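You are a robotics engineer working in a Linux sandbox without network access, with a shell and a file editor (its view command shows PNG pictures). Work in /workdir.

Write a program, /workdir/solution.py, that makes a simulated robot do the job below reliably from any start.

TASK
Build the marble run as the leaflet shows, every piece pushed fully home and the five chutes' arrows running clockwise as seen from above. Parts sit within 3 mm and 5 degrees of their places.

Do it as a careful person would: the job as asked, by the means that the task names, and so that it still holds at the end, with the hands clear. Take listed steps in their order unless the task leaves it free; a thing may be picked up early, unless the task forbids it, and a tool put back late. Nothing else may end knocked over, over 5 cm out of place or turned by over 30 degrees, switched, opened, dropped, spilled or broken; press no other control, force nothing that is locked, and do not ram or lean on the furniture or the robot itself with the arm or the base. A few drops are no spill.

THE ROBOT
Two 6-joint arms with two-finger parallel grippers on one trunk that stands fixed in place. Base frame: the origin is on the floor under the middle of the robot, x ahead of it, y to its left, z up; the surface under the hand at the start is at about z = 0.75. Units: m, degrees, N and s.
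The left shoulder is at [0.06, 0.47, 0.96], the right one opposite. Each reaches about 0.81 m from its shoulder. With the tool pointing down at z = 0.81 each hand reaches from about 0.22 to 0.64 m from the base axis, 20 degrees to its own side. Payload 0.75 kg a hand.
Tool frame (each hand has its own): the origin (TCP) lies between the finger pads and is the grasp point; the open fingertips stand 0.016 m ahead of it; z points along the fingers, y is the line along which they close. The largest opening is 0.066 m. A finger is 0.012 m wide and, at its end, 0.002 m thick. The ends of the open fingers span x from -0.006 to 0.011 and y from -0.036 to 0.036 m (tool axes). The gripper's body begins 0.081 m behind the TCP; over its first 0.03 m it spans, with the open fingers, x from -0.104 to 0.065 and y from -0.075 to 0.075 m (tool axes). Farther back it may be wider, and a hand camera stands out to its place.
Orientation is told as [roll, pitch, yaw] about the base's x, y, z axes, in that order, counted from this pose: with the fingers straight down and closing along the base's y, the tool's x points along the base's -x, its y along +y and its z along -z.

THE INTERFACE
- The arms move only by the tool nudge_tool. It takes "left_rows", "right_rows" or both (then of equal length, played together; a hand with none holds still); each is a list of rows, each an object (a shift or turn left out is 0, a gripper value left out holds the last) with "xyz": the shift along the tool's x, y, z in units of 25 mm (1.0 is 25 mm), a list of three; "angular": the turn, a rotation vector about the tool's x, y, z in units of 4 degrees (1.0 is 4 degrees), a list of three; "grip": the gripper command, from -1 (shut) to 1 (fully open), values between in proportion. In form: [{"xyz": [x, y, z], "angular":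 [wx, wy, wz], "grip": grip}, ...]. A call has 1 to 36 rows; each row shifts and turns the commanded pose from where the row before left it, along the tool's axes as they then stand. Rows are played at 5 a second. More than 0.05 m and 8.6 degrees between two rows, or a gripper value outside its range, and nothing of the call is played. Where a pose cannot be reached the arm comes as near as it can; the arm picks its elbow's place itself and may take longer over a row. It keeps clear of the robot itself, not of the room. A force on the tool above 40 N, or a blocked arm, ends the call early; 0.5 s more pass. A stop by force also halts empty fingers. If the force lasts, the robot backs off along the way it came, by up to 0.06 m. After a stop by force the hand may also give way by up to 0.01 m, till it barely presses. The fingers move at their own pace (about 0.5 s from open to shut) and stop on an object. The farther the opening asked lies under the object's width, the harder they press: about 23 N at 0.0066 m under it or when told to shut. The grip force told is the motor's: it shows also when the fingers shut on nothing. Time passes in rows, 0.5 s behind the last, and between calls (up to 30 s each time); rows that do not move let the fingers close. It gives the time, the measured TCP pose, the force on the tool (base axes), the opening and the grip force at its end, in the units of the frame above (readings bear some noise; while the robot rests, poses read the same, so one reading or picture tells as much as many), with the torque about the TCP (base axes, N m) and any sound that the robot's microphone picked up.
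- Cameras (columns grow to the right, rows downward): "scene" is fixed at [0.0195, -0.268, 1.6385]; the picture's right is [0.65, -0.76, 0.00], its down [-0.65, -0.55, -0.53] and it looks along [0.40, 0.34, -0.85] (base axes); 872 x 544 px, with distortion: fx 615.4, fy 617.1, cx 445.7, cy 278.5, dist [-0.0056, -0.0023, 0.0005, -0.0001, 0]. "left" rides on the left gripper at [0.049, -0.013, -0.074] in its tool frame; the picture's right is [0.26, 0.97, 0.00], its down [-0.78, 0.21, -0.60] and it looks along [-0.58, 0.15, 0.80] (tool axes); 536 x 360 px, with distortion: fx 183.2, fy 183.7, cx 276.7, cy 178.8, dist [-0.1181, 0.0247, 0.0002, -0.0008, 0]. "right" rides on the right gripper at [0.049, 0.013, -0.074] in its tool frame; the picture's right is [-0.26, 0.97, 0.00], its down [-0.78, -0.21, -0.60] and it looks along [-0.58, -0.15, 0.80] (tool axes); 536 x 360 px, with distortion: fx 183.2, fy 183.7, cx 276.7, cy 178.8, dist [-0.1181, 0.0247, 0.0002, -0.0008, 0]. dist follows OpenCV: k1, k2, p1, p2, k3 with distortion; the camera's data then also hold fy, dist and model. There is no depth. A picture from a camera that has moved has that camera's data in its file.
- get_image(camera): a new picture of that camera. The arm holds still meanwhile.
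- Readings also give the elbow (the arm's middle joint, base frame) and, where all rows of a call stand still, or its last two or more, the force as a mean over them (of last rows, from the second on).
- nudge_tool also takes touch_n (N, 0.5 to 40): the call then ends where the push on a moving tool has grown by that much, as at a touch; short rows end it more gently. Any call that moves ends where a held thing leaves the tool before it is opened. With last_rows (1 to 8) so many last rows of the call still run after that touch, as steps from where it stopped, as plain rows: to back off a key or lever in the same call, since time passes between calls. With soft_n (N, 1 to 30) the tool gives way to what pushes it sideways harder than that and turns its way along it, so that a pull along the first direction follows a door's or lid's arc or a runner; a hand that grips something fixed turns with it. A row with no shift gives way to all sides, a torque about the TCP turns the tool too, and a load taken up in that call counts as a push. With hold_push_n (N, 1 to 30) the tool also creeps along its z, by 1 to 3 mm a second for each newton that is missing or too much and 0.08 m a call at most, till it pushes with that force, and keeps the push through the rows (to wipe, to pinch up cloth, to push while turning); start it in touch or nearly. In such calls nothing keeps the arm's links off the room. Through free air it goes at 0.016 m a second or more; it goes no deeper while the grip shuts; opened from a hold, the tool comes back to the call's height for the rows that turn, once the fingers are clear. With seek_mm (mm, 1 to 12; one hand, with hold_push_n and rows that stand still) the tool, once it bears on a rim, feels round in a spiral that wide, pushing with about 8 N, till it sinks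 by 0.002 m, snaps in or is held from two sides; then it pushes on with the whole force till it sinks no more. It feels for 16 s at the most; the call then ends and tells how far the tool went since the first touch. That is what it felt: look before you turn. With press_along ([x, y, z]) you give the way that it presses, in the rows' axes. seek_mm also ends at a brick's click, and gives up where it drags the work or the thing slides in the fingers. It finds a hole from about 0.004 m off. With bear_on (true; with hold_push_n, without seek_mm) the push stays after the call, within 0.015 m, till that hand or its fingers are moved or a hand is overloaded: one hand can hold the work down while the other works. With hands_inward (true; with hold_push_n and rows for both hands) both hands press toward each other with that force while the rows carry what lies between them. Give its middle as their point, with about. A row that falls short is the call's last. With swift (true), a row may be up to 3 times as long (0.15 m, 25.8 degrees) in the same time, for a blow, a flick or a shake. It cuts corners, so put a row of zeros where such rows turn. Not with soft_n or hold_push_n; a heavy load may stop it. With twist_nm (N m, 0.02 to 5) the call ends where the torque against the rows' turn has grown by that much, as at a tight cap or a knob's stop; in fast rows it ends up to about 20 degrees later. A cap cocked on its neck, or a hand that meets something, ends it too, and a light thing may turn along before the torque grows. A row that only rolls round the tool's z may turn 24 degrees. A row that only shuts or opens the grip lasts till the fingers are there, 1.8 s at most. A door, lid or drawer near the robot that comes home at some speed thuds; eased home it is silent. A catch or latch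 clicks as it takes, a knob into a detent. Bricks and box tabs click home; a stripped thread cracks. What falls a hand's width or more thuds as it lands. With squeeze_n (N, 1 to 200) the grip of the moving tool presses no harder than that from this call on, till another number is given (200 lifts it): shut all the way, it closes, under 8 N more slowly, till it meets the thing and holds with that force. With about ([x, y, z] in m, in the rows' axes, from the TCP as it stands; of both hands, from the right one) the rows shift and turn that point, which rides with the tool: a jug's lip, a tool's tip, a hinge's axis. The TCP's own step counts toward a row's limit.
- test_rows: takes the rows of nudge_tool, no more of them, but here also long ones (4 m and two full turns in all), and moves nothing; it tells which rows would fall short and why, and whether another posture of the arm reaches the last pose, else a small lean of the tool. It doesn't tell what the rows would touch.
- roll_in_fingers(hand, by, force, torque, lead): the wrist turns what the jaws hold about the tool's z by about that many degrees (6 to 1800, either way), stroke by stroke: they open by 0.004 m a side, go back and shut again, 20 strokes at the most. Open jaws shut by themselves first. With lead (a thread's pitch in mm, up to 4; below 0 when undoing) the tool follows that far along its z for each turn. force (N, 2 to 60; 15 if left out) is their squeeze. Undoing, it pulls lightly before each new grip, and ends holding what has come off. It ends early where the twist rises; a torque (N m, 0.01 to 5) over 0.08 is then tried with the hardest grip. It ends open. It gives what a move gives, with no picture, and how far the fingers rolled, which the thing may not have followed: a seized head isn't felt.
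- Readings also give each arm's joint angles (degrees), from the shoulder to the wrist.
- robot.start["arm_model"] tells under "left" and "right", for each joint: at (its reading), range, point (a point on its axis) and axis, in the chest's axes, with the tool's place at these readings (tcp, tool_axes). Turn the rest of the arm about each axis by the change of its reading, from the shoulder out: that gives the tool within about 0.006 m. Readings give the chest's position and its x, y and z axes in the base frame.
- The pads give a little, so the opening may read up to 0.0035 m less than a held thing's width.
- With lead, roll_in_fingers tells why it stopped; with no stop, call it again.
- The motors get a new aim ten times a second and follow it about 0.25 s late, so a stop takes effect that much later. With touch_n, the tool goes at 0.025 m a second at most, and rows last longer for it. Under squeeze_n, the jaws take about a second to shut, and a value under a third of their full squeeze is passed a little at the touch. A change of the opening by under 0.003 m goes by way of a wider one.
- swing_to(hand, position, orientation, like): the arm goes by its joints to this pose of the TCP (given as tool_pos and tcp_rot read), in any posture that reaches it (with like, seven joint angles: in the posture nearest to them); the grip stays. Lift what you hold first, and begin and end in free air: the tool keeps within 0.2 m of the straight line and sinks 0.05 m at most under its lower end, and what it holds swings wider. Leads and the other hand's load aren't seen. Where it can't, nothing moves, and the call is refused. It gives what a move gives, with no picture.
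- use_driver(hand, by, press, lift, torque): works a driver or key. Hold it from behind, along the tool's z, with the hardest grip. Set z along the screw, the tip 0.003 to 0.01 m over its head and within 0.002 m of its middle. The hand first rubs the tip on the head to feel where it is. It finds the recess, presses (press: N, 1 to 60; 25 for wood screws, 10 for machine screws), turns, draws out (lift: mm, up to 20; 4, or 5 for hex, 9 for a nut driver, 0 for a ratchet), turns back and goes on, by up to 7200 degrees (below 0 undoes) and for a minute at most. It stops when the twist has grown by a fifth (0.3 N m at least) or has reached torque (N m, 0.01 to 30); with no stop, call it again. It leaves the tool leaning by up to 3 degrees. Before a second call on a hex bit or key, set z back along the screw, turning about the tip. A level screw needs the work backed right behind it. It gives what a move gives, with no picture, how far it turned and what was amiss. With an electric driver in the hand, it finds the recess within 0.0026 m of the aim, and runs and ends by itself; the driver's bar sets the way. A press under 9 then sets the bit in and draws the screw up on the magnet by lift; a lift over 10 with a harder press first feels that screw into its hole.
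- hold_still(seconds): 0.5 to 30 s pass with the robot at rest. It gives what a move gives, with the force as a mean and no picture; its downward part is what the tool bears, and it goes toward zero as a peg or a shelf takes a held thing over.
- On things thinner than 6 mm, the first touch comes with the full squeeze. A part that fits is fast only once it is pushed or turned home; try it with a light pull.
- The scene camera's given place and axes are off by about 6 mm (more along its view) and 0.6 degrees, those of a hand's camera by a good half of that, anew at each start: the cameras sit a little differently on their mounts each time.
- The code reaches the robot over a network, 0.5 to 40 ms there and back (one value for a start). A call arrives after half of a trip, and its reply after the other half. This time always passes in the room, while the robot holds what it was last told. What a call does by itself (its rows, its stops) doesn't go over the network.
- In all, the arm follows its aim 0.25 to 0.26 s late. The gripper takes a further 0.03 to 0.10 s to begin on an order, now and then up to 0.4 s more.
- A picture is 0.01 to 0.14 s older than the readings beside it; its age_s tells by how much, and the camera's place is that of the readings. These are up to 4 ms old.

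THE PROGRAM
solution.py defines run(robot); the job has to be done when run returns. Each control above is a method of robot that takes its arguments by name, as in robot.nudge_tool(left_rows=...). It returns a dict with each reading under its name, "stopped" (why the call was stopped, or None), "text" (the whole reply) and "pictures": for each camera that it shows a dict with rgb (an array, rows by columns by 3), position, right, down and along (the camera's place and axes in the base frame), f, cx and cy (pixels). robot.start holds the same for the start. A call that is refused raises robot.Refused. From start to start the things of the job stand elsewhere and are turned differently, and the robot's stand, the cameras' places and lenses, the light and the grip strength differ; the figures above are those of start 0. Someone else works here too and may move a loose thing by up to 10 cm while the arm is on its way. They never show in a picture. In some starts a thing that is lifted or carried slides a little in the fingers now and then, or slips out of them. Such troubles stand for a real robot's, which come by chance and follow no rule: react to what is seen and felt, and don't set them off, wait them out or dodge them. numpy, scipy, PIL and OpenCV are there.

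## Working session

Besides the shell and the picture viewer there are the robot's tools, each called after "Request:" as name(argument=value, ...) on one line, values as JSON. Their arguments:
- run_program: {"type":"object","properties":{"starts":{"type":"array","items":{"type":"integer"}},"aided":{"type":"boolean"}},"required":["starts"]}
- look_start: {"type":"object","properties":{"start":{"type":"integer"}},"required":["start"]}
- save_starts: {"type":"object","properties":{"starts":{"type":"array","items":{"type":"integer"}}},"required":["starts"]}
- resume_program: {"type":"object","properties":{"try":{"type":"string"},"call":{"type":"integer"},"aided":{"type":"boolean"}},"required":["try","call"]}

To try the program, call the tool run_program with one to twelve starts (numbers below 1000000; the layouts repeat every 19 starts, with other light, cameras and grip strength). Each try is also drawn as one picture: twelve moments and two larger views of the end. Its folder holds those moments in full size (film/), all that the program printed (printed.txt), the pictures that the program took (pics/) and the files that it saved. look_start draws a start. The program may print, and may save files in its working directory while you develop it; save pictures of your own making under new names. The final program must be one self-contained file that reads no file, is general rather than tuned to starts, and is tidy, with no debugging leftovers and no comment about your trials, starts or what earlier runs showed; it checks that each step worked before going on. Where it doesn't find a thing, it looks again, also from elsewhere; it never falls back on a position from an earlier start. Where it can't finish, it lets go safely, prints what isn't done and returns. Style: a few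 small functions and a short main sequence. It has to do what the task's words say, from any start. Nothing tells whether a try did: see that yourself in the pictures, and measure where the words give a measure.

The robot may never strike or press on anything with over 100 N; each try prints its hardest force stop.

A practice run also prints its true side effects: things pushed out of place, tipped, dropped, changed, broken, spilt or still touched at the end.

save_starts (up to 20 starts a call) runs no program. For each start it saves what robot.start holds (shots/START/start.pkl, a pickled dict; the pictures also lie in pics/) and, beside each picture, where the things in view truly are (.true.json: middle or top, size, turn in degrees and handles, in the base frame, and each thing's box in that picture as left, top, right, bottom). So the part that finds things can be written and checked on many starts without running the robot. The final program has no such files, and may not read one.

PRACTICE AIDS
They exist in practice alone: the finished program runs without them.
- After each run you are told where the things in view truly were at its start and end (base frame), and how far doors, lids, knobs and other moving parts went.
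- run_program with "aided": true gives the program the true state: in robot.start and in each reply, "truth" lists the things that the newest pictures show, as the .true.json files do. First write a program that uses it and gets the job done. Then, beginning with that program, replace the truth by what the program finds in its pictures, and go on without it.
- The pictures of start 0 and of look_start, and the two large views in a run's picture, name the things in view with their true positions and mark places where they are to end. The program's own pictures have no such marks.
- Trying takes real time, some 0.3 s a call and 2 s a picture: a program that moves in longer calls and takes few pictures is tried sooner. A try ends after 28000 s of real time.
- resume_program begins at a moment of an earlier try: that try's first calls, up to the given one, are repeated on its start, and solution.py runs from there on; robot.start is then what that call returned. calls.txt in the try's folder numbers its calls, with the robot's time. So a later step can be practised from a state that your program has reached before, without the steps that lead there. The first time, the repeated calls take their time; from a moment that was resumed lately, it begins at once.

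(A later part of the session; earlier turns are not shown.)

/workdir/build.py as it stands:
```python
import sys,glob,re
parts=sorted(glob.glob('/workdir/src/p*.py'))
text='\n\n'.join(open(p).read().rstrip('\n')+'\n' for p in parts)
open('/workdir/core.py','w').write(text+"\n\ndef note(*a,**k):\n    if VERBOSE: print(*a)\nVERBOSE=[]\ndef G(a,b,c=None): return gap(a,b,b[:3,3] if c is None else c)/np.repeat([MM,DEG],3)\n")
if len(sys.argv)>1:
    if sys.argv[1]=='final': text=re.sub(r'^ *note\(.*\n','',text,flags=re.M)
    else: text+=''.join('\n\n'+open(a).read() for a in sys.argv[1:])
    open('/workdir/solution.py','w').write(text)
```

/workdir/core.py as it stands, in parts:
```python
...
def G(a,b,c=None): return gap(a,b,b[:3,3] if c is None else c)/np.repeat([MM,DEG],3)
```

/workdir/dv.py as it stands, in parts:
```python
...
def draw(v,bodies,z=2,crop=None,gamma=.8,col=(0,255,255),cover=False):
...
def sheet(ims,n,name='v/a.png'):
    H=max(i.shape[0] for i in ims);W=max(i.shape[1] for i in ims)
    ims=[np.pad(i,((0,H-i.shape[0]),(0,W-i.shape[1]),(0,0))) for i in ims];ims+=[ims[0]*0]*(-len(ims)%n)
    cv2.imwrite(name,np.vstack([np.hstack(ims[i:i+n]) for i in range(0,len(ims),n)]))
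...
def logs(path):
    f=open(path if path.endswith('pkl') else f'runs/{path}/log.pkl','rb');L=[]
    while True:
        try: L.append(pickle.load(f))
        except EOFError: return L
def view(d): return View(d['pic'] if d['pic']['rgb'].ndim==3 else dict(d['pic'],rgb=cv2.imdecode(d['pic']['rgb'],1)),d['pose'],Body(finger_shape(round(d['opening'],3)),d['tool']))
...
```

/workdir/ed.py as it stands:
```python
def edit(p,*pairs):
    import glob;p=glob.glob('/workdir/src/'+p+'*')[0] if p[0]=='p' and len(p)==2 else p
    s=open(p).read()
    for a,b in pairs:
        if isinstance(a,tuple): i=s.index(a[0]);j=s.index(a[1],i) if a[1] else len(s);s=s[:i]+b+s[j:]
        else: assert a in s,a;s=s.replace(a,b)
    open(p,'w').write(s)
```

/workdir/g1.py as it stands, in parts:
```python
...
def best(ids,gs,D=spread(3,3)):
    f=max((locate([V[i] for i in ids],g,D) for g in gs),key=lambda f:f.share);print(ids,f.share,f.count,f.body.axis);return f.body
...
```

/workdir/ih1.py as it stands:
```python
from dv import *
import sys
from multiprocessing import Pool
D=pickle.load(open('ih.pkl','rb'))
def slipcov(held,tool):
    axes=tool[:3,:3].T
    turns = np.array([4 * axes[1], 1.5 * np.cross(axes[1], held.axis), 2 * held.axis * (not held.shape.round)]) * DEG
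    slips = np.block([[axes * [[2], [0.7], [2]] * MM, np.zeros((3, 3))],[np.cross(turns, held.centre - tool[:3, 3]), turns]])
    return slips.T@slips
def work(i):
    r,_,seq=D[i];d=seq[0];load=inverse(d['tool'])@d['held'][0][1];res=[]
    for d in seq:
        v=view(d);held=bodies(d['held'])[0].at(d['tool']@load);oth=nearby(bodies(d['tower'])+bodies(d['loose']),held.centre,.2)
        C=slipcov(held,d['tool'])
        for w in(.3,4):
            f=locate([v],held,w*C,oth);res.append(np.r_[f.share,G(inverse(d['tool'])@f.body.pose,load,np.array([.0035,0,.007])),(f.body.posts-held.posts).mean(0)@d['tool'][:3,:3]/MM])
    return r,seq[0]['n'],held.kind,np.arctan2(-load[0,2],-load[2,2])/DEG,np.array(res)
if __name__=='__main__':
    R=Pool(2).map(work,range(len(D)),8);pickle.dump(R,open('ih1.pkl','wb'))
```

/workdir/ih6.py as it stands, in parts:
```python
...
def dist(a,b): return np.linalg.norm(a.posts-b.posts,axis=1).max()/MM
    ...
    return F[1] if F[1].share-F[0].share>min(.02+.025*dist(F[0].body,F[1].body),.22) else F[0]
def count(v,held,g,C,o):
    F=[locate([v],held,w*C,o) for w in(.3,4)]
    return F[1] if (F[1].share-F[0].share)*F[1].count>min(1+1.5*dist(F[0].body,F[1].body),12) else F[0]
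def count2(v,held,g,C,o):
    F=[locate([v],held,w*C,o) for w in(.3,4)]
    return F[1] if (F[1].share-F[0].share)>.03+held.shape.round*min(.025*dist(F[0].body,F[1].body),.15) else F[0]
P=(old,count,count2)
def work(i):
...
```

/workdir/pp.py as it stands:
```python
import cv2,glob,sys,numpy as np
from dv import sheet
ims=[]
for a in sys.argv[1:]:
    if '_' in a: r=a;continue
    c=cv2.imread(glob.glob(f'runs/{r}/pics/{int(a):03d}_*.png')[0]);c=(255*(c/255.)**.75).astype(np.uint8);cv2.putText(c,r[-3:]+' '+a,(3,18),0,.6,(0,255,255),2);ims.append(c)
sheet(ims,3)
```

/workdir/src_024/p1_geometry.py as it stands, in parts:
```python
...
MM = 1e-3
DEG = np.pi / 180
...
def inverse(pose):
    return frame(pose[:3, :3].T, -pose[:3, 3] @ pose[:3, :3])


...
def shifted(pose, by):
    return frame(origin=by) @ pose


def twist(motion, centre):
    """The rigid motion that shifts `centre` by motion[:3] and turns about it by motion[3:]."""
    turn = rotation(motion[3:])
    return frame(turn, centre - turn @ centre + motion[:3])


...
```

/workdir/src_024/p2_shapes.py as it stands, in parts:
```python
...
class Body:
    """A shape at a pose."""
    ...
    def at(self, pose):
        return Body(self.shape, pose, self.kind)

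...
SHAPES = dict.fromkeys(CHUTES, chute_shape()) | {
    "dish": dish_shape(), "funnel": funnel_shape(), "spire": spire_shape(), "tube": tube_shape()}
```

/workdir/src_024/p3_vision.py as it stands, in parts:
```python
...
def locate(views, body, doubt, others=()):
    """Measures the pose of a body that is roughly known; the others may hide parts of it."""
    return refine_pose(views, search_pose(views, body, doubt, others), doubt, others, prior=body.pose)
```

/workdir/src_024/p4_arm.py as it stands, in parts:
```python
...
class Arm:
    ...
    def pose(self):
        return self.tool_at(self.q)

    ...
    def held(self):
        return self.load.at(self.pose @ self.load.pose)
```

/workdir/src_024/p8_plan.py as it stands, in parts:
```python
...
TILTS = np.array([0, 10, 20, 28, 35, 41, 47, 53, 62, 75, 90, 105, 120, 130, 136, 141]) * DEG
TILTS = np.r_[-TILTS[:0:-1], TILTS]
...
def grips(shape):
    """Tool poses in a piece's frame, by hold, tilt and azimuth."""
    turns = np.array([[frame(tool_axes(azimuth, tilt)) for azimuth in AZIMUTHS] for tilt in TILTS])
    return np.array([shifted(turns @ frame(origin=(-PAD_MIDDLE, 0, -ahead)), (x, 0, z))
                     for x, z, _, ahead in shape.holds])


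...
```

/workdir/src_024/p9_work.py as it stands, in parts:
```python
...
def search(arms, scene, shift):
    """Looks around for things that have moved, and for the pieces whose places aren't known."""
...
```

View /workdir/v/a.png

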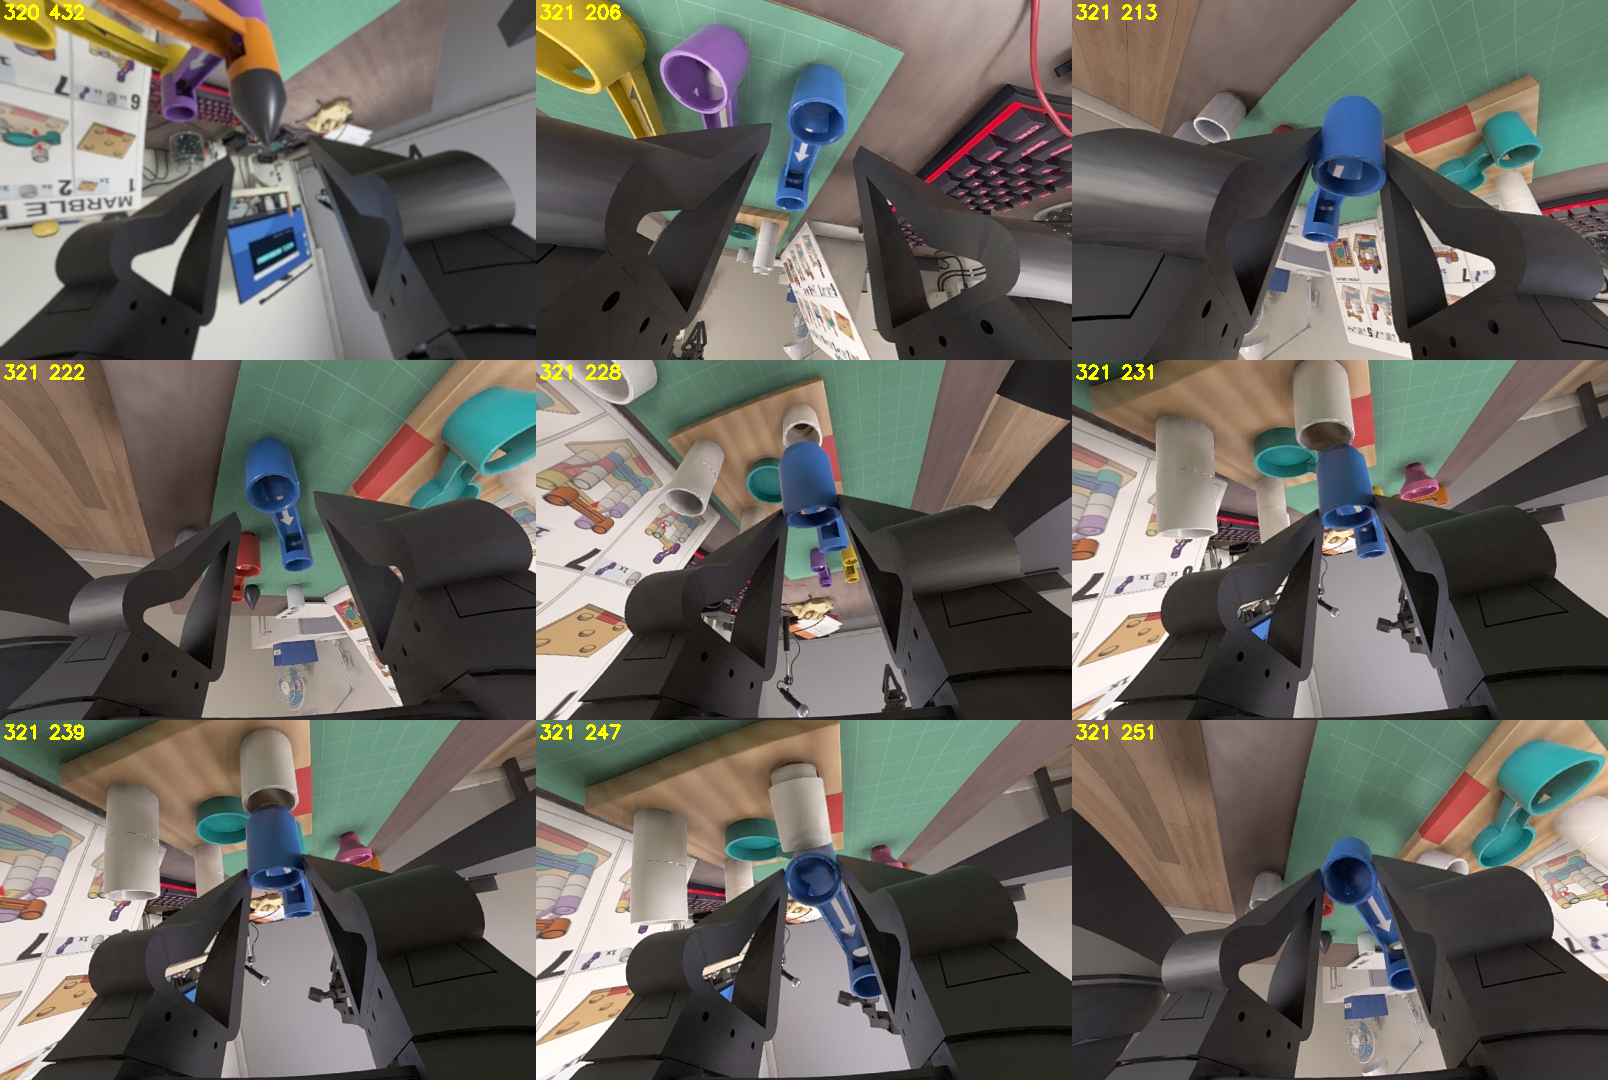

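View /workdir/v/e25.png

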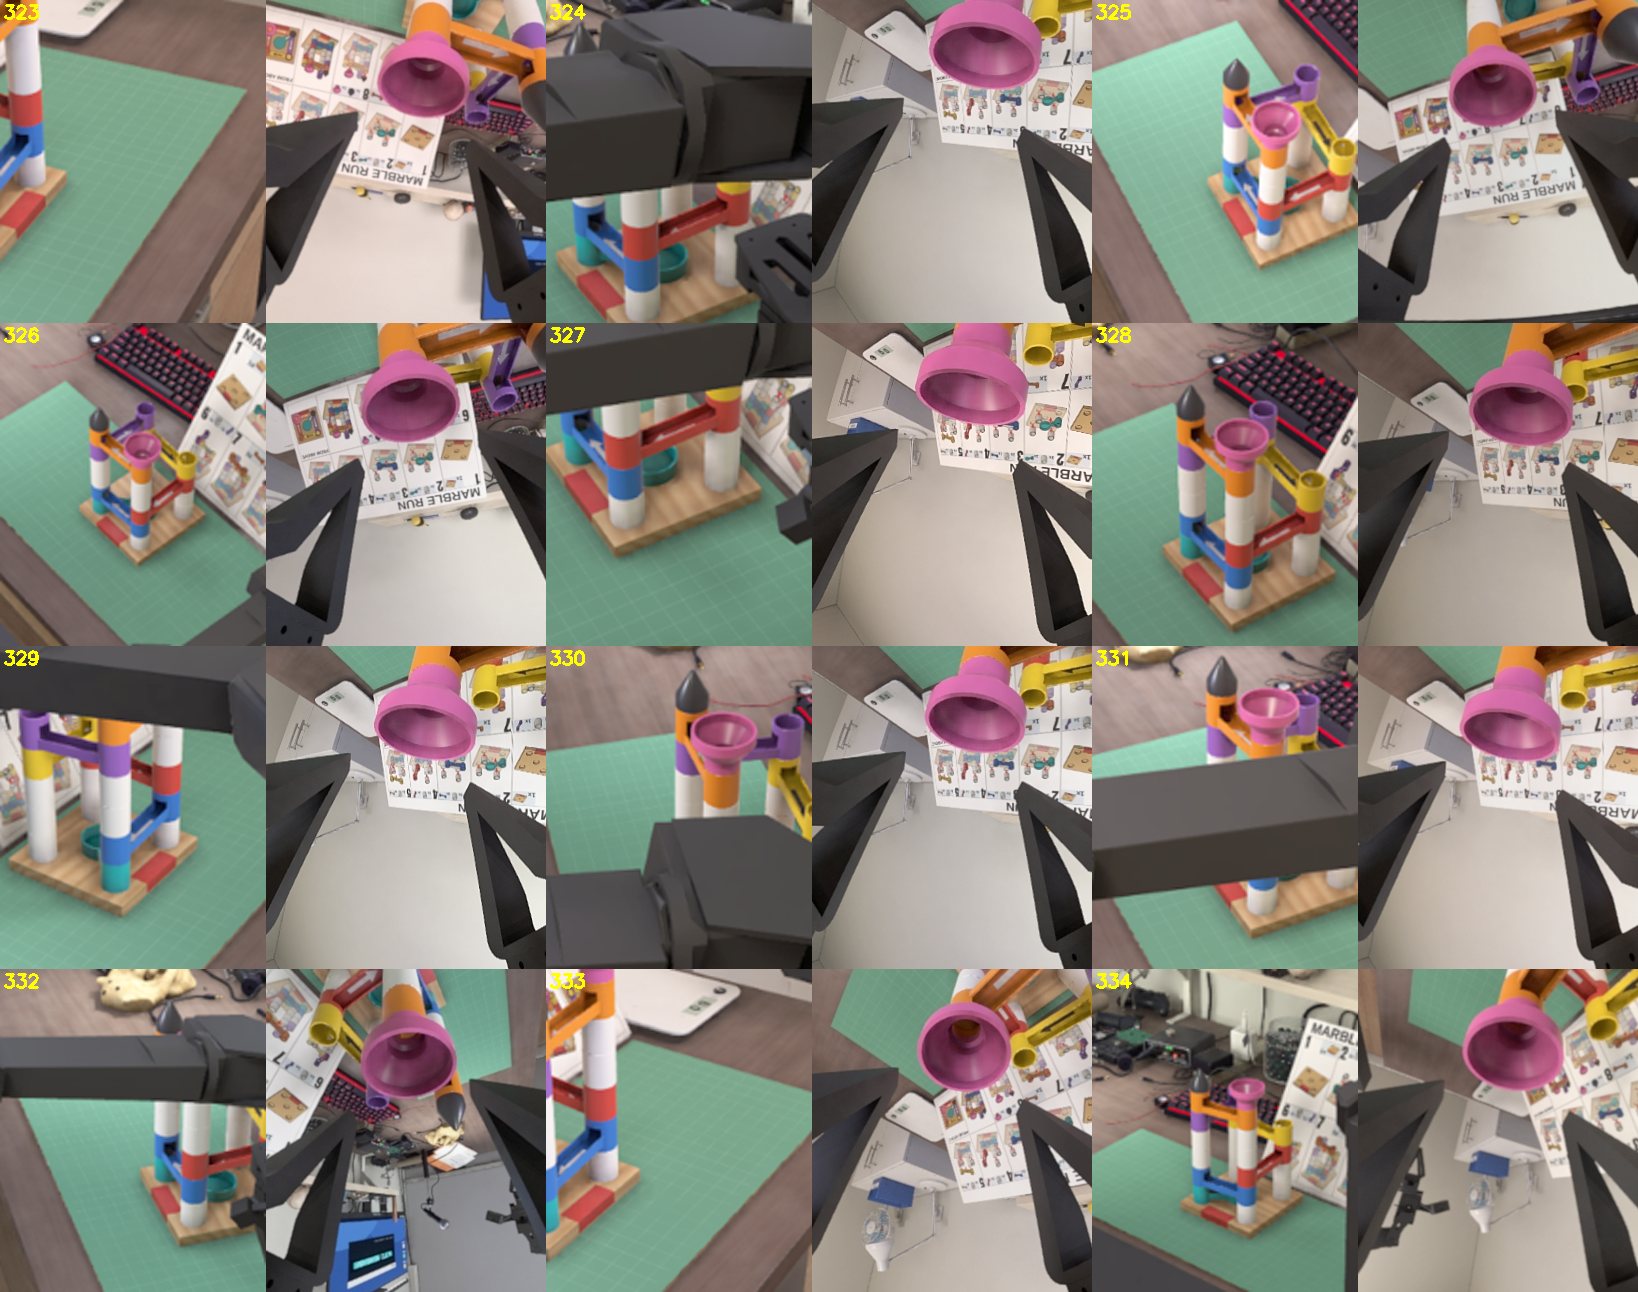

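```bash
cd /workdir && f(){ ls runs/$1/pics/*.png | tail -5 | head -1 | xargs basename | cut -c1-3; }; python pp.py 025_start323 $(f 025_start323) 025_start329 $(f 025_start329) 025_start333 $(f 025_start333) 025_start334 199 206 210 025_start324 398 404 414 441 460 466; sed -n 362,378p runs/025_start324/calls.txt | tr '\n' ';'
```

```text
362 638.3 s get_image;363 639.2 s swing_to;364 640.8 s nudge_tool;365 641.7 s nudge_tool;366 642.6 s nudge_tool;367 643.6 s nudge_tool;368 645.7 s nudge_tool;369 648.0 s nudge_tool;370 648.8 s swing_to;371 653.3 s nudge_tool;372 653.3 s get_image;373 657.1 s nudge_tool;374 657.1 s get_image;375 660.9 s nudge_tool;376 660.9 s get_image;377 664.2 s nudge_tool;378 664.2 s get_image;
```

View /workdir/v/a.png

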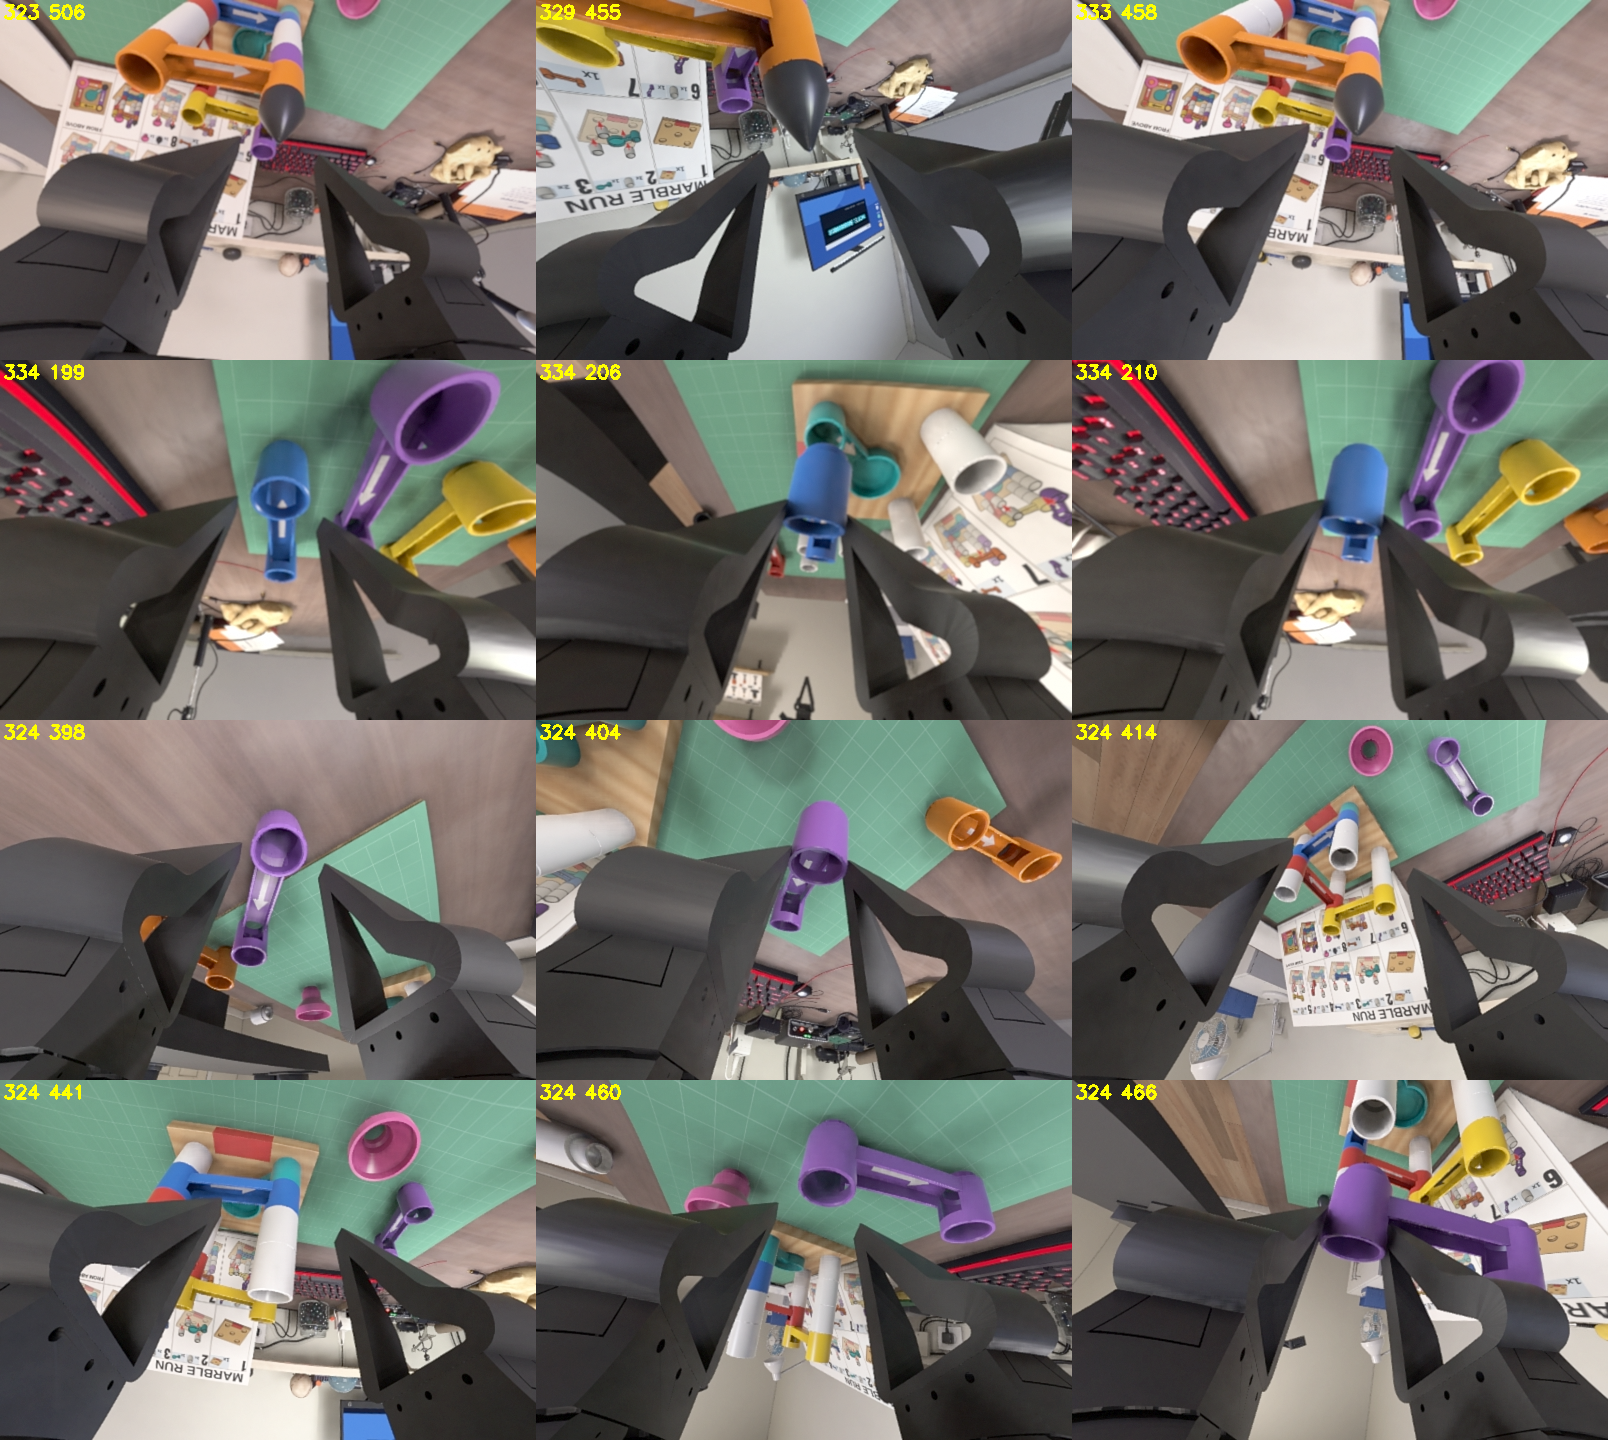

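```bash
cd /workdir && cat > az.py <<'EOF'
import glob,re,sys,numpy as np
from collections import defaultdict
T=defaultdict(list)
for r in sorted(sum((glob.glob('runs/'+a+'/notes.txt') for a in sys.argv[1:]),[])):
    cur=None
    for l in open(r):
        m=re.search(r'plan (\w+) (\w+) .*hold (\d+) tilt (-?\d+)s? az (\d+).*',l)
        if m:
            cur=None
            if 'SEAT' in l and m[1] in('blue','red','yellow','purple','orange'):
                az=(int(m[5])+(180 if int(m[3])>3 else 0)+180)%360-180
                cur=[];T[(az*(1 if m[2]=='left' else -1),int(m[4]))].append(cur)
        m=re.search(r'load \[\(([\d.]+), (\d+)',l)
        if m and cur is not None: cur.append((float(m[1]),int(m[2])))
for k in sorted(T):
    v=[c for c in T[k] if c]
    if v: print(k,len(v),'retries',[len(c)-2 for c in v if len(c)!=2],'share min %.2f med %.2f'%(min(c[0][0] for c in v),np.median([c[0][0] for c in v])),'count',int(np.median([c[0][1] for c in v])))
EOF
python az.py '01[478]*' '02[013]*'
```

```text
(-180, 10) 2 retries [] share min 0.77 med 0.78 count 167
(-180, 20) 9 retries [] share min 0.56 med 0.68 count 145
(-180, 28) 5 retries [1] share min 0.58 med 0.65 count 122
(-180, 35) 4 retries [] share min 0.66 med 0.72 count 115
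(-180, 41) 1 retries [] share min 0.79 med 0.79 count 106
(-90, 10) 1 retries [] share min 0.77 med 0.77 count 198
(-90, 20) 2 retries [] share min 0.69 med 0.72 count 213
(-90, 28) 2 retries [] share min 0.69 med 0.70 count 184
(-90, 35) 5 retries [] share min 0.67 med 0.69 count 197
(-90, 75) 1 retries [] share min 0.71 med 0.71 count 165
(-15, 10) 4 retries [] share min 0.72 med 0.73 count 161
(-15, 20) 21 retries [1] share min 0.23 med 0.69 count 138
(-15, 28) 11 retries [] share min 0.60 med 0.66 count 119
(-15, 35) 6 retries [] share min 0.68 med 0.74 count 112
(0, 10) 3 retries [] share min 0.69 med 0.72 count 170
(0, 20) 56 retries [2] share min 0.57 med 0.70 count 142
(0, 28) 31 retries [1] share min 0.57 med 0.70 count 122
(0, 35) 10 retries [1] share min 0.69 med 0.74 count 114
(0, 41) 2 retries [] share min 0.61 med 0.62 count 104
(0, 47) 1 retries [] share min 0.77 med 0.77 count 101
(0, 53) 4 retries [1] share min 0.63 med 0.73 count 59
(15, 47) 1 retries [] share min 0.72 med 0.72 count 90
(30, 47) 2 retries [] share min 0.82 med 0.83 count 106
(45, 35) 2 retries [] share min 0.68 med 0.73 count 111
(75, 41) 3 retries [] share min 0.69 med 0.70 count 162
(90, 20) 3 retries [] share min 0.70 med 0.72 count 213
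(90, 28) 2 retries [] share min 0.68 med 0.69 count 183
(90, 35) 12 retries [] share min 0.64 med 0.68 count 195
(90, 41) 3 retries [] share min 0.70 med 0.74 count 198
(90, 47) 1 retries [] share min 0.71 med 0.71 count 160
(105, 47) 1 retries [] share min 0.65 med 0.65 count 156
(165, 10) 1 retries [] share min 0.81 med 0.81 count 163
(165, 20) 9 retries [] share min 0.61 med 0.70 count 140
(165, 28) 1 retries [] share min 0.69 med 0.69 count 115
(180, 20) 5 retries [] share min 0.65 med 0.68 count 151
(180, 28) 1 retries [] share min 0.78 med 0.78 count 123
(180, 41) 1 retries [1] share min 0.62 med 0.62 count 109
```

```bash
cd /workdir && python build.py xdev.py
```

```text
(no output)
```

Request:
run_program(starts=[321,324,334], aided=true)

```text
start 321: the program ran to its end; ended at 776 s after 459 calls; force stops 0; side effects: none; picture: runs/026_start321/film.png
truly, at the start (base frame, m): finish dish middle [0.361, -0.014, 0.778], turned 61.0 degrees; blue chute middle [0.58, 0.235, 0.778], turned -88.0 degrees; red chute middle [0.375, -0.205, 0.778], turned 93.0 degrees; yellow chute middle [0.45, 0.235, 0.778], turned 88.0 degrees; purple chute middle [0.515, 0.24, 0.778], turned -92.0 degrees; orange chute middle [0.346, 0.272, 0.775], turned -6.0 degrees; column tube middle [0.58, -0.15, 0.778], turned -90.0 degrees; column tube middle [0.58, -0.213, 0.778], turned -90.0 degrees; column tube middle [0.58, -0.276, 0.778], turned -90.0 degrees; column tube middle [0.313, -0.173, 0.772], turned -136.0 degrees; column tube middle [0.299, -0.243, 0.772], turned 109.0 degrees; column tube middle [0.529, -0.221, 0.778], turned 132.0 degrees; column tube middle [0.448, -0.15, 0.778], turned -90.0 degrees; column tube middle [0.506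, -0.297, 0.778], turned 147.0 degrees; column tube middle [0.661, 0.218, 0.772], turned 62.0 degrees; column tube middle [0.459, 0.124, 0.778], turned 144.0 degrees
truly, at the end (base frame, m): finish dish middle [0.498, 0.001, 0.786], turned -45.0 degrees; blue chute middle [0.468, -0.021, 0.822], turned 90.0 degrees; red chute middle [0.518, -0.071, 0.857], turned -180.0 degrees; yellow chute middle [0.568, -0.021, 0.893], turned -90.0 degrees; purple chute middle [0.519, 0.029, 0.929], turned 1.0 degrees; orange chute middle [0.469, -0.021, 0.965], turned 90.0 degrees; column tube middle [0.469, -0.071, 0.929], turned -128.0 degrees; column tube middle [0.468, 0.029, 0.857], turned -134.0 degrees; column tube middle [0.569, -0.07, 0.786], turned -127.0 degrees; column tube middle [0.468, 0.029, 0.893], turned 140.0 degrees; column tube middle [0.568, 0.03, 0.822], turned 45.0 degrees; column tube middle [0.568, -0.071, 0.822], turned 116.0 degrees; column tube middle [0.469, -0.071, 0.786], turned 135.0 degrees; column tube middle [0.469, -0.071, 0.893], turned -13.0 degrees; column tube middle [0.568, 0.03, 0.786], turned -147.0 degrees; marble funnel middle [0.468, -0.071, 1.001], turned 12.0 degrees
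Trying again: the blue piece isn't where it was.
The marble run is built.
calls 459 cpu 34

start 324: the program ran to its end; ended at 830 s after 462 calls; force stops 0; side effects: none; picture: runs/026_start324/film.png
truly, at the start (base frame, m): finish dish middle [0.412, -0.071, 0.778], turned 4.0 degrees; blue chute middle [0.63, 0.235, 0.778], turned -88.0 degrees; red chute middle [0.425, -0.205, 0.778], turned 93.0 degrees; yellow chute middle [0.425, 0.189, 0.778], turned -175.0 degrees; purple chute middle [0.532, 0.327, 0.775], turned -140.0 degrees; orange chute middle [0.415, 0.321, 0.775], turned 108.0 degrees; column tube middle [0.63, -0.15, 0.778], turned -90.0 degrees; column tube middle [0.63, -0.213, 0.778], turned -90.0 degrees; column tube middle [0.587, -0.298, 0.778], turned -62.0 degrees; column tube middle [0.56, -0.162, 0.778], turned 23.0 degrees; column tube middle [0.397, 0.02, 0.778], turned 72.0 degrees; column tube middle [0.516, -0.215, 0.778], turned 2.0 degrees; column tube middle [0.457, 0.018, 0.778], turned 94.0 degrees; column tube middle [0.328, -0.175, 0.765], turned -102.0 degrees; column tube middle [0.59, 0.091, 0.778], turned -114.0 degrees; column tube middle [0.323, 0.067, 0.765], turned 101.0 degrees
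truly, at the end (base frame, m): finish dish middle [0.545, 0.003, 0.786], turned -45.0 degrees; blue chute middle [0.516, -0.019, 0.822], turned 90.0 degrees; red chute middle [0.566, -0.068, 0.857], turned -179.0 degrees; yellow chute middle [0.615, -0.017, 0.893], turned -89.0 degrees; purple chute middle [0.565, 0.032, 0.929], turned 1.0 degrees; orange chute middle [0.516, -0.019, 0.965], turned 91.0 degrees; column tube middle [0.516, 0.031, 0.857], turned -95.0 degrees; column tube middle [0.616, -0.068, 0.786], turned -99.0 degrees; column tube middle [0.616, -0.068, 0.822], turned -28.0 degrees; column tube middle [0.616, 0.033, 0.786], turned 45.0 degrees; column tube middle [0.516, -0.068, 0.786], turned -69.0 degrees; column tube middle [0.615, 0.033, 0.822], turned 59.0 degrees; column tube middle [0.515, -0.069, 0.893], turned 162.0 degrees; marble funnel middle [0.516, -0.069, 1.001], turned -25.0 degrees; spire middle [0.515, 0.031, 1.001], turned -53.0 degrees; kitchen scale tare button middle [0.634, -0.525, 0.769], slid to -0.0 (shut 0.0, open 0.002)
truly, parts that move: kitchen scale tare button slides from 0 (shut) to 2 (open) mm: -0 at the start, -0 to -0 on the way, -0 at the end
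The marble run is built.
calls 462 cpu 39

start 334: the program ran to its end; ended at 865 s after 470 calls; force stops 0; side effects: none; picture: runs/026_start334/film.png
truly, at the start (base frame, m): finish dish middle [0.284, 0.011, 0.776], turned 65.0 degrees; blue chute middle [0.53, 0.285, 0.778], turned -88.0 degrees; red chute middle [0.325, -0.155, 0.778], turned 93.0 degrees; yellow chute middle [0.4, 0.285, 0.778], turned 88.0 degrees; purple chute middle [0.471, 0.241, 0.778], turned 92.0 degrees; orange chute middle [0.256, 0.251, 0.772], turned -95.0 degrees; column tube middle [0.53, -0.1, 0.778], turned -90.0 degrees; column tube middle [0.522, -0.176, 0.778], turned -121.0 degrees; column tube middle [0.53, -0.226, 0.778], turned -90.0 degrees; column tube middle [0.464, -0.1, 0.778], turned -90.0 degrees; column tube middle [0.264, -0.228, 0.774], turned 177.0 degrees; column tube middle [0.475, -0.253, 0.778], turned -7.0 degrees; column tube middle [0.398, -0.1, 0.778], turned -90.0 degrees; column tube middle [0.398, -0.163, 0.778], turned -90.0 degrees; column tube middle [0.559, 0.151, 0.778], turned 56.0 degrees; column tube middle [0.342, 0.366, 0.777], turned 67.0 degrees
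truly, at the end (base frame, m): finish dish middle [0.448, 0.052, 0.786], turned -45.0 degrees; blue chute middle [0.419, 0.03, 0.822], turned 90.0 degrees; red chute middle [0.468, -0.02, 0.857], turned -180.0 degrees; yellow chute middle [0.518, 0.031, 0.893], turned -90.0 degrees; purple chute middle [0.468, 0.08, 0.929], turned 0.0 degrees; orange chute middle [0.418, 0.03, 0.965], turned 90.0 degrees; column tube middle [0.418, -0.02, 0.929], turned -165.0 degrees; column tube middle [0.418, -0.02, 0.893], turned -174.0 degrees; column tube middle [0.519, 0.081, 0.857], turned -114.0 degrees; column tube middle [0.418, 0.081, 0.857], turned -144.0 degrees; column tube middle [0.519, -0.019, 0.786], turned 58.0 degrees; column tube middle [0.418, 0.081, 0.893], turned 39.0 degrees; column tube middle [0.519, -0.019, 0.822], turned 179.0 degrees; column tube middle [0.419, -0.02, 0.786], turned 34.0 degrees; column tube middle [0.519, 0.081, 0.822], turned 44.0 degrees; column tube middle [0.52, 0.081, 0.786], turned -80.0 degrees
Trying again: the tube piece isn't where it was.
Trying again: the spire piece isn't where it was.
The marble run is built.
calls 470 cpu 39
```

```bash
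cd /workdir && cp final_024.py solution.py; for s in 321 334; do echo == $s; awk '/plan blue.*SEAT/{f=1} f{print} /SETBACK|check/{if(f)exit}' runs/026_start$s/notes.txt | tr -s ' ' | cut -c1-170; done; echo == 324; awk '/plan purple/{f=1} f{print} /check/{if(f)exit}' runs/026_start324/notes.txt | tr -s ' '| cut -c1-260
```

```text
== 321
199 plan blue left cost 0.4 pick 0.1 hold 4 tilt 20 az 180 from [532. 179. 777.] up 1.0 SEAT
202 pick 0.81 204 [-0.7 0.5 0.6 0.1 -0.3 0.1]
204 at [-0.7 -0.6 0.4 0. 0.2 -0.1]
205 closed 0.0307 [-0.1 -1. -0.4 -0.1 -0.2 -0.2]
208 load [(0.74, 147), (0.74, 147)] [-0.1 0.2 -0.4 -0.1 0. 0.3]
208 seat 0.88 389 [ 0.1 0.1 0.2 0.1 -0.1 -0. ] [ 0. -0. 0. 0.1 -0.3 0.1]
210 load [(0.68, 147), (0.69, 147)] [-0.2 0.1 0.2 -0.1 -0.1 0. ]
210 seat 0.87 340 [-0. -0.1 0.1 0.1 -0.1 -0. ] [-0.1 -0. 0. 0.1 -0.4 0.1]
211 line [ 0.2 -0.5 12.3 0.2 -0.5 12. ]
212 push 5 0 [0.5 0.9 4.3 0.1 0.9 4.6]
213 push 2 0 [-0.2 -0.3 2.2 -0.2 -0.3 2.2]
214 push 0 3 [-0.3 -0.2 0. -0.2 -0.2 -0.1]
215 push 0 6 [-0.3 -0.2 -0. -0.2 -0.2 -0.1]
219 seat 0.9 389 [-0.1 0.1 -0.2 0. -0.1 0. ] [-0.1 -0. 0. 0.1 -0.1 0. ]
219 check 0.86 200 [-0.1 -0.4 0.5 -0.1 -0.4 0.4]
== 334
190 plan blue left cost 0.5 pick 0.2 hold 4 tilt 20 az 165 from [506. 265. 778.] up 1.0 SEAT
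193 pick 0.79 197 [-0.1 -0.3 0.1 0.6 -0.7 -0.1]
195 at [-0.5 -0.1 1.3 -0.1 -0.1 -0. ]
196 closed 0.0302 [-0.8 0.1 -0.5 0.2 0.1 0. ]
199 load [(0.66, 137), (0.6, 137)] [-0.8 0.1 0.2 0. 0.3 0.5]
199 seat 0.78 497 [ 0.5 -0.3 0.6 -0.1 0.1 0.1] [-0. -0. 0. -0.1 -0.2 0. ]
201 load [(0.61, 138), (0.6, 137)] [ 0. 0.1 0.2 0.1 -0.2 0.1]
201 seat 0.82 400 [ 0.3 0. 0.4 -0.1 0.2 -0.1] [-0. -0. 0. -0.1 -0.2 0. ]
202 line [ 0.7 -0. 11.7 0.6 -0. 11.7]
203 push 5 0 [ 0.1 -0.2 4.9 0.1 -0.2 4.9]
204 push 2 0 [-0.3 -0.2 2.1 -0.2 -0.2 1.9]
205 push 0 3 [-1.1 -0.3 -0.9 -0.8 -0.3 -0.7]
206 push 0 6 [-0.6 -0.5 -1. -0.4 -0.5 -0.9]
210 seat 0.8 433 [ 0.3 0.4 0.3 -0. 0.2 -0. ] [-0.3 0. 0. 0.1 0. 0.1]
210 check 0.77 187 [-0. -0.2 -0.2 -0.1 -0.2 -0.4]
== 324
332 plan purple left cost 4.6 pick 0.0 hold 0 tilt 0 az 0 from [528. 313. 775.] up 1.0 to [545. 194. 778.] up 1.0
335 pick 0.87 226 [-0.6 -0.3 0.1 0. 0.2 -0.2]
337 at [-3.7 0.7 -3.1 0. 0.6 0. ]
338 closed 0.0312 [-3.5 0.8 -3. 0. 0.6 0. ]
341 load [(0.81, 186), (0.8, 186)] [-0.8 0.4 0.1 -0.3 4. -4.4]
344 down [ 0.1 1.1 0.4 -0.1 0. 0.1]
346 plan purple left cost 0.6 pick 0.1 hold 0 tilt 28 az 345 from [545. 196. 778.] up 1.0 SEAT
348 pick 0.81 191 [ 0.6 0.1 -0.3 0. -0.4 -0.1]
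350 at [-0.5 -0.4 0.4 -0.1 0.1 0.2]
351 closed 0.03 [-0.4 -0.5 -0.1 -0.1 -0. 0.1]
353 load [(0.69, 127), (0.72, 128)] [ 0. 0.4 -0.2 -0.3 0.3 0.1]
353 seat 0.8 447 [ 0.9 -1.3 0.4 0.4 0.1 -0.2] [ 0.5 -0. 0. -0.2 0.4 -0. ]
355 load [(0.68, 128), (0.73, 127)] [-0.1 0.3 1.1 0.2 -0.6 -0. ]
355 seat 0.84 471 [ 0.1 -1. 0.5 0.3 0.1 -0.1] [0.3 0. 0. 0. 0. 0. ]
356 line [-2.6 2.1 6. -2.6 2.3 4.8]
357 line [ 1. -0.4 11.1 1. -0.4 11.1]
358 line [ 1.1 0.1 12.6 1.1 0.6 13.1]
359 line [-1. -0.8 7.7 -1. -1. 7.2]
360 push 5 0 [ 0.3 -0.9 5.3 0.3 -1.1 5.6]
361 push 2 0 [-0. -1.2 1.8 -0. -1.3 2.1]
362 push 0 3 [-0.9 -0.6 -1.3 -0.9 -0.7 -1.2]
363 push 0 6 [-1.1 -0.5 -1.5 -1.2 -1.1 -1.7]
367 seat 0.78 461 [-0.4 -0.4 0.1 0.2 -0.1 0.5] [-0. -0. -0. -0.2 0.7 -0. ]
367 check 0.79 185 [ 1.1 -0.3 -0.4 1. 0.1 -0.3]
```

```bash
cd /workdir && cat > e2.py <<'EOF'
from dv import *
import glob
from ih1 import slipcov
np.set_printoptions(precision=1)
ims=[]
for s,arm,pics,g in((321,'right',(228,231,239),(0,20,15)),(334,'left',(206,210),(4,20,165))):
    d=[d for d in logs(f'026_start{s}') if d['arm']==arm and d['held']][0];t=d['tool'];sh=SHAPES['blue']
    V=[view(dict(d,opening=.030,pic=dict(d['pic'],rgb=cv2.imread(f'runs/0{24 if s==321 else 25}_start{s}/pics/{n}_{arm}.png')[:,:,::-1]))) for n in pics]
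    C=[]
    for ti in range(len(TILTS)):
        for az in (-1,0,1):
            if 5*DEG<TILTS[ti]<50*DEG:
                b=Body(sh,t@inverse(grips(sh)[g[0],ti,(az+3*g[0])%24]),'blue');f=locate(V[:1],b,2*slipcov(b,t));C.append((f.share,round(TILTS[ti]/DEG),az*15,b,f))
    C.sort(key=lambda c:-c[0]);best=C[0][4].body
    b0=[c for c in C if c[1]==20 and c[2]==C[0][2]][0][3];cur=b0;P=lambda b:G(inverse(t)@b.pose,inverse(t)@b0.pose,np.array([.0035,0,.007]))
    print(s,[(round(c[0],2),)+c[1:3] for c in C[:4]])
    for n,v in zip(pics,V):
        F=[locate([v],best.at(twist(np.r_[0,0,0,a*DEG*t[:3,1]],t[:3,3])@best.pose),2*slipcov(best,t)) for a in(-10,-5,0,5,10)];f=max(F,key=lambda f:f.share);best=f.body
        a,b=(locate([v],cur,w*slipcov(cur,t)) for w in(.3,4));cur=(b if b.share>a.share+.03 else a).body
        print(n,'best',round(f.share,2),P(best),'program',round(a.share,2),round(b.share,2),P(cur),((cur.posts-best.posts)@best.pose[:3,:3]/MM).ravel())
        ims+=[draw(v,[x],3,(210,70,130,150)) for x in(best,cur)]
sheet(ims,4)
EOF
OMP_NUM_THREADS=1 python e2.py
```

```text
321 [(0.45, 41, 0), (0.44, 47, 0), (0.43, 35, 0), (0.42, 28, 0)]
228 best 0.5 [-3.   2.4 -4.  -2.1 29.3 -0.3] program 0.26 0.42 [-0.6  0.5  7.4 -1.  24.5 -1.4] [ 9.3 -3.1 -9.1  9.  -2.4 -0.9]
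231 best 0.54 [-3.8  1.9 -2.1 -3.9 29.3  1.1] program 0.45 0.76 [ 4.9  0.3 17.4 -1.3 15.2 -1.8] [ 15.8  -4.8 -18.2  12.8  -1.5   5.9]
239 best 0.61 [-5.9  2.  -4.6 -3.8 27.5  1. ] program 0.67 0.73 [ 4.6  0.8 16.8 -3.3 15.8 -0.2] [ 14.3  -3.3 -21.5  12.2  -1.3  -1.2]
334 [(0.66, 47, -15), (0.56, 41, 0), (0.5, 41, 15), (0.5, 47, 0)]
206 best 0.68 [-6.8  0.2 -6.8  5.3 21.5 -2.9] program 0.23 0.43 [ 7.   0.4 12.7  0.5 10.4 -0.4] [ -6.9  -2.2  -1.8  -9.2  -3.1 -23. ]
210 best 0.59 [-11.4  -0.1 -10.5   7.6  17.4  -3.7] program 0.43 0.62 [ 4.4  0.7 15.3 -0.1 19.7 -0.9] [ -4.2 -10.7 -29.2  -4.2  -8.3 -29.3]
```

```bash
cd /workdir && python - <<'EOF'
from ed import edit
edit('ih6.py',(("def count(","def count2"),'''def sunk(v,held,g,C,o):
    near=locate([v],held,.3*C,o)
    F=[locate([v],held.at(shifted(held.pose,-s*MM*Z)),4*C,o) for s in(0,12)]
    return max([near,*F],key=lambda f:f.share-(f is not near)*(.03+held.shape.round*min(.025*dist(near.body,f.body),.15)))
'''),("P=(old,count,count2)","P=(count2,sunk)"))
edit('e2.py',("a,b=(locate([v],cur,w*slipcov(cur,t)) for w in(.3,4));","a=locate([v],cur,.3*slipcov(cur,t));b=max((locate([v],cur.at(shifted(cur.pose,-k*MM*b0.axis)),4*slipcov(cur,t)) for k in(0,12)),key=lambda f:f.share);"),("for x in(best,cur)","for x in(cur,)"),("sheet(ims,4)","sheet(ims,3)"))
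EOF
OMP_NUM_THREADS=1 python e2.py | cut -d' ' -f1,2- | sed 's/best.*program//' ; for a in "0 0" "8 0" "15 14"; do echo "== $a"; OMP_NUM_THREADS=1 python ih6.py $a; done
```

```text
321 [(0.45, 41, 0), (0.44, 47, 0), (0.43, 35, 0), (0.42, 28, 0)]
228  0.26 0.72 [ 5.3  0.4 17.3 -1.8 18.7 -1. ] [ 15.8  -3.2 -19.7  14.1  -2.   -1.3]
231  0.74 0.73 [ 4.7  0.2 17.8 -1.6 15.2 -1.6] [ 16.3  -4.7 -18.4  13.2  -1.4   5.8]
239  0.7 0.73 [ 4.5  0.8 17.3 -2.3 15.6 -0.7] [ 14.8  -3.9 -21.7  12.6  -1.9  -1.2]
334 [(0.66, 47, -15), (0.56, 41, 0), (0.5, 41, 15), (0.5, 47, 0)]
206  0.23 0.46 [ 6.9  0.3 14.4 -0.4 10.  -0.2] [ -8.1  -2.5  -1.9 -10.6  -3.1 -24.1]
210  0.41 0.67 [ 4.4  0.7 16.4 -0.5 19.5 -0.8] [ -5.1 -10.9 -29.5  -5.1  -8.4 -30.2]
== 0 0
tube   426 | count2 refused  0 lat>2  1 lat>4  0 z>3  0 | sunk refused  0 lat>2  1 lat>4  0 z>3  0
dish    43 | count2 refused  0 lat>2  0 lat>4  0 z>3  0 | sunk refused  0 lat>2  0 lat>4  0 z>3  0
chute  210 | count2 refused  0 lat>2  1 lat>4  0 z>3  0 | sunk refused  0 lat>2  1 lat>4  0 z>3  0
funnel  41 | count2 refused  0 lat>2  0 lat>4  0 z>3  0 | sunk refused  0 lat>2  0 lat>4  0 z>3  0
spire   45 | count2 refused  0 lat>2  0 lat>4  0 z>3  0 | sunk refused  0 lat>2  0 lat>4  0 z>3  0
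021_start191 433 orange 0.63 [[3.55, 0.09, 0.68], [3.59, 0.08, 0.69]]
023_start205 304 yellow 0.77 [[0.0, 0.0, 0.77], [0.18, 2.64, 0.8]]
023_start205 382 tube 0.62 [[2.71, 0.84, 0.62], [2.71, 0.84, 0.62]]
== 8 0
tube   164 | count2 refused  2 lat>2  6 lat>4  4 z>3 12 | sunk refused  1 lat>2  4 lat>4  3 z>3  9
dish    17 | count2 refused  0 lat>2  0 lat>4  0 z>3  0 | sunk refused  0 lat>2  0 lat>4  0 z>3  0
chute   86 | count2 refused  0 lat>2  1 lat>4  1 z>3  1 | sunk refused  0 lat>2  1 lat>4  0 z>3  0
funnel  13 | count2 refused  0 lat>2  0 lat>4  0 z>3  0 | sunk refused  0 lat>2  0 lat>4  0 z>3  0
spire   20 | count2 refused  0 lat>2  1 lat>4  0 z>3  1 | sunk refused  0 lat>2  1 lat>4  0 z>3  1
== 15 14
tube   164 | count2 refused 56 lat>2 22 lat>4 10 z>3 17 | sunk refused  5 lat>2 11 lat>4  6 z>3  8
dish    17 | count2 refused  3 lat>2  0 lat>4  0 z>3  0 | sunk refused  0 lat>2  0 lat>4  0 z>3  0
chute   86 | count2 refused 48 lat>2  7 lat>4  4 z>3  6 | sunk refused  0 lat>2  2 lat>4  0 z>3  0
funnel  13 | count2 refused  5 lat>2  1 lat>4  1 z>3  0 | sunk refused  3 lat>2  1 lat>4  1 z>3  0
spire   20 | count2 refused  3 lat>2  2 lat>4  0 z>3  6 | sunk refused  0 lat>2  0 lat>4  0 z>3  0
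```

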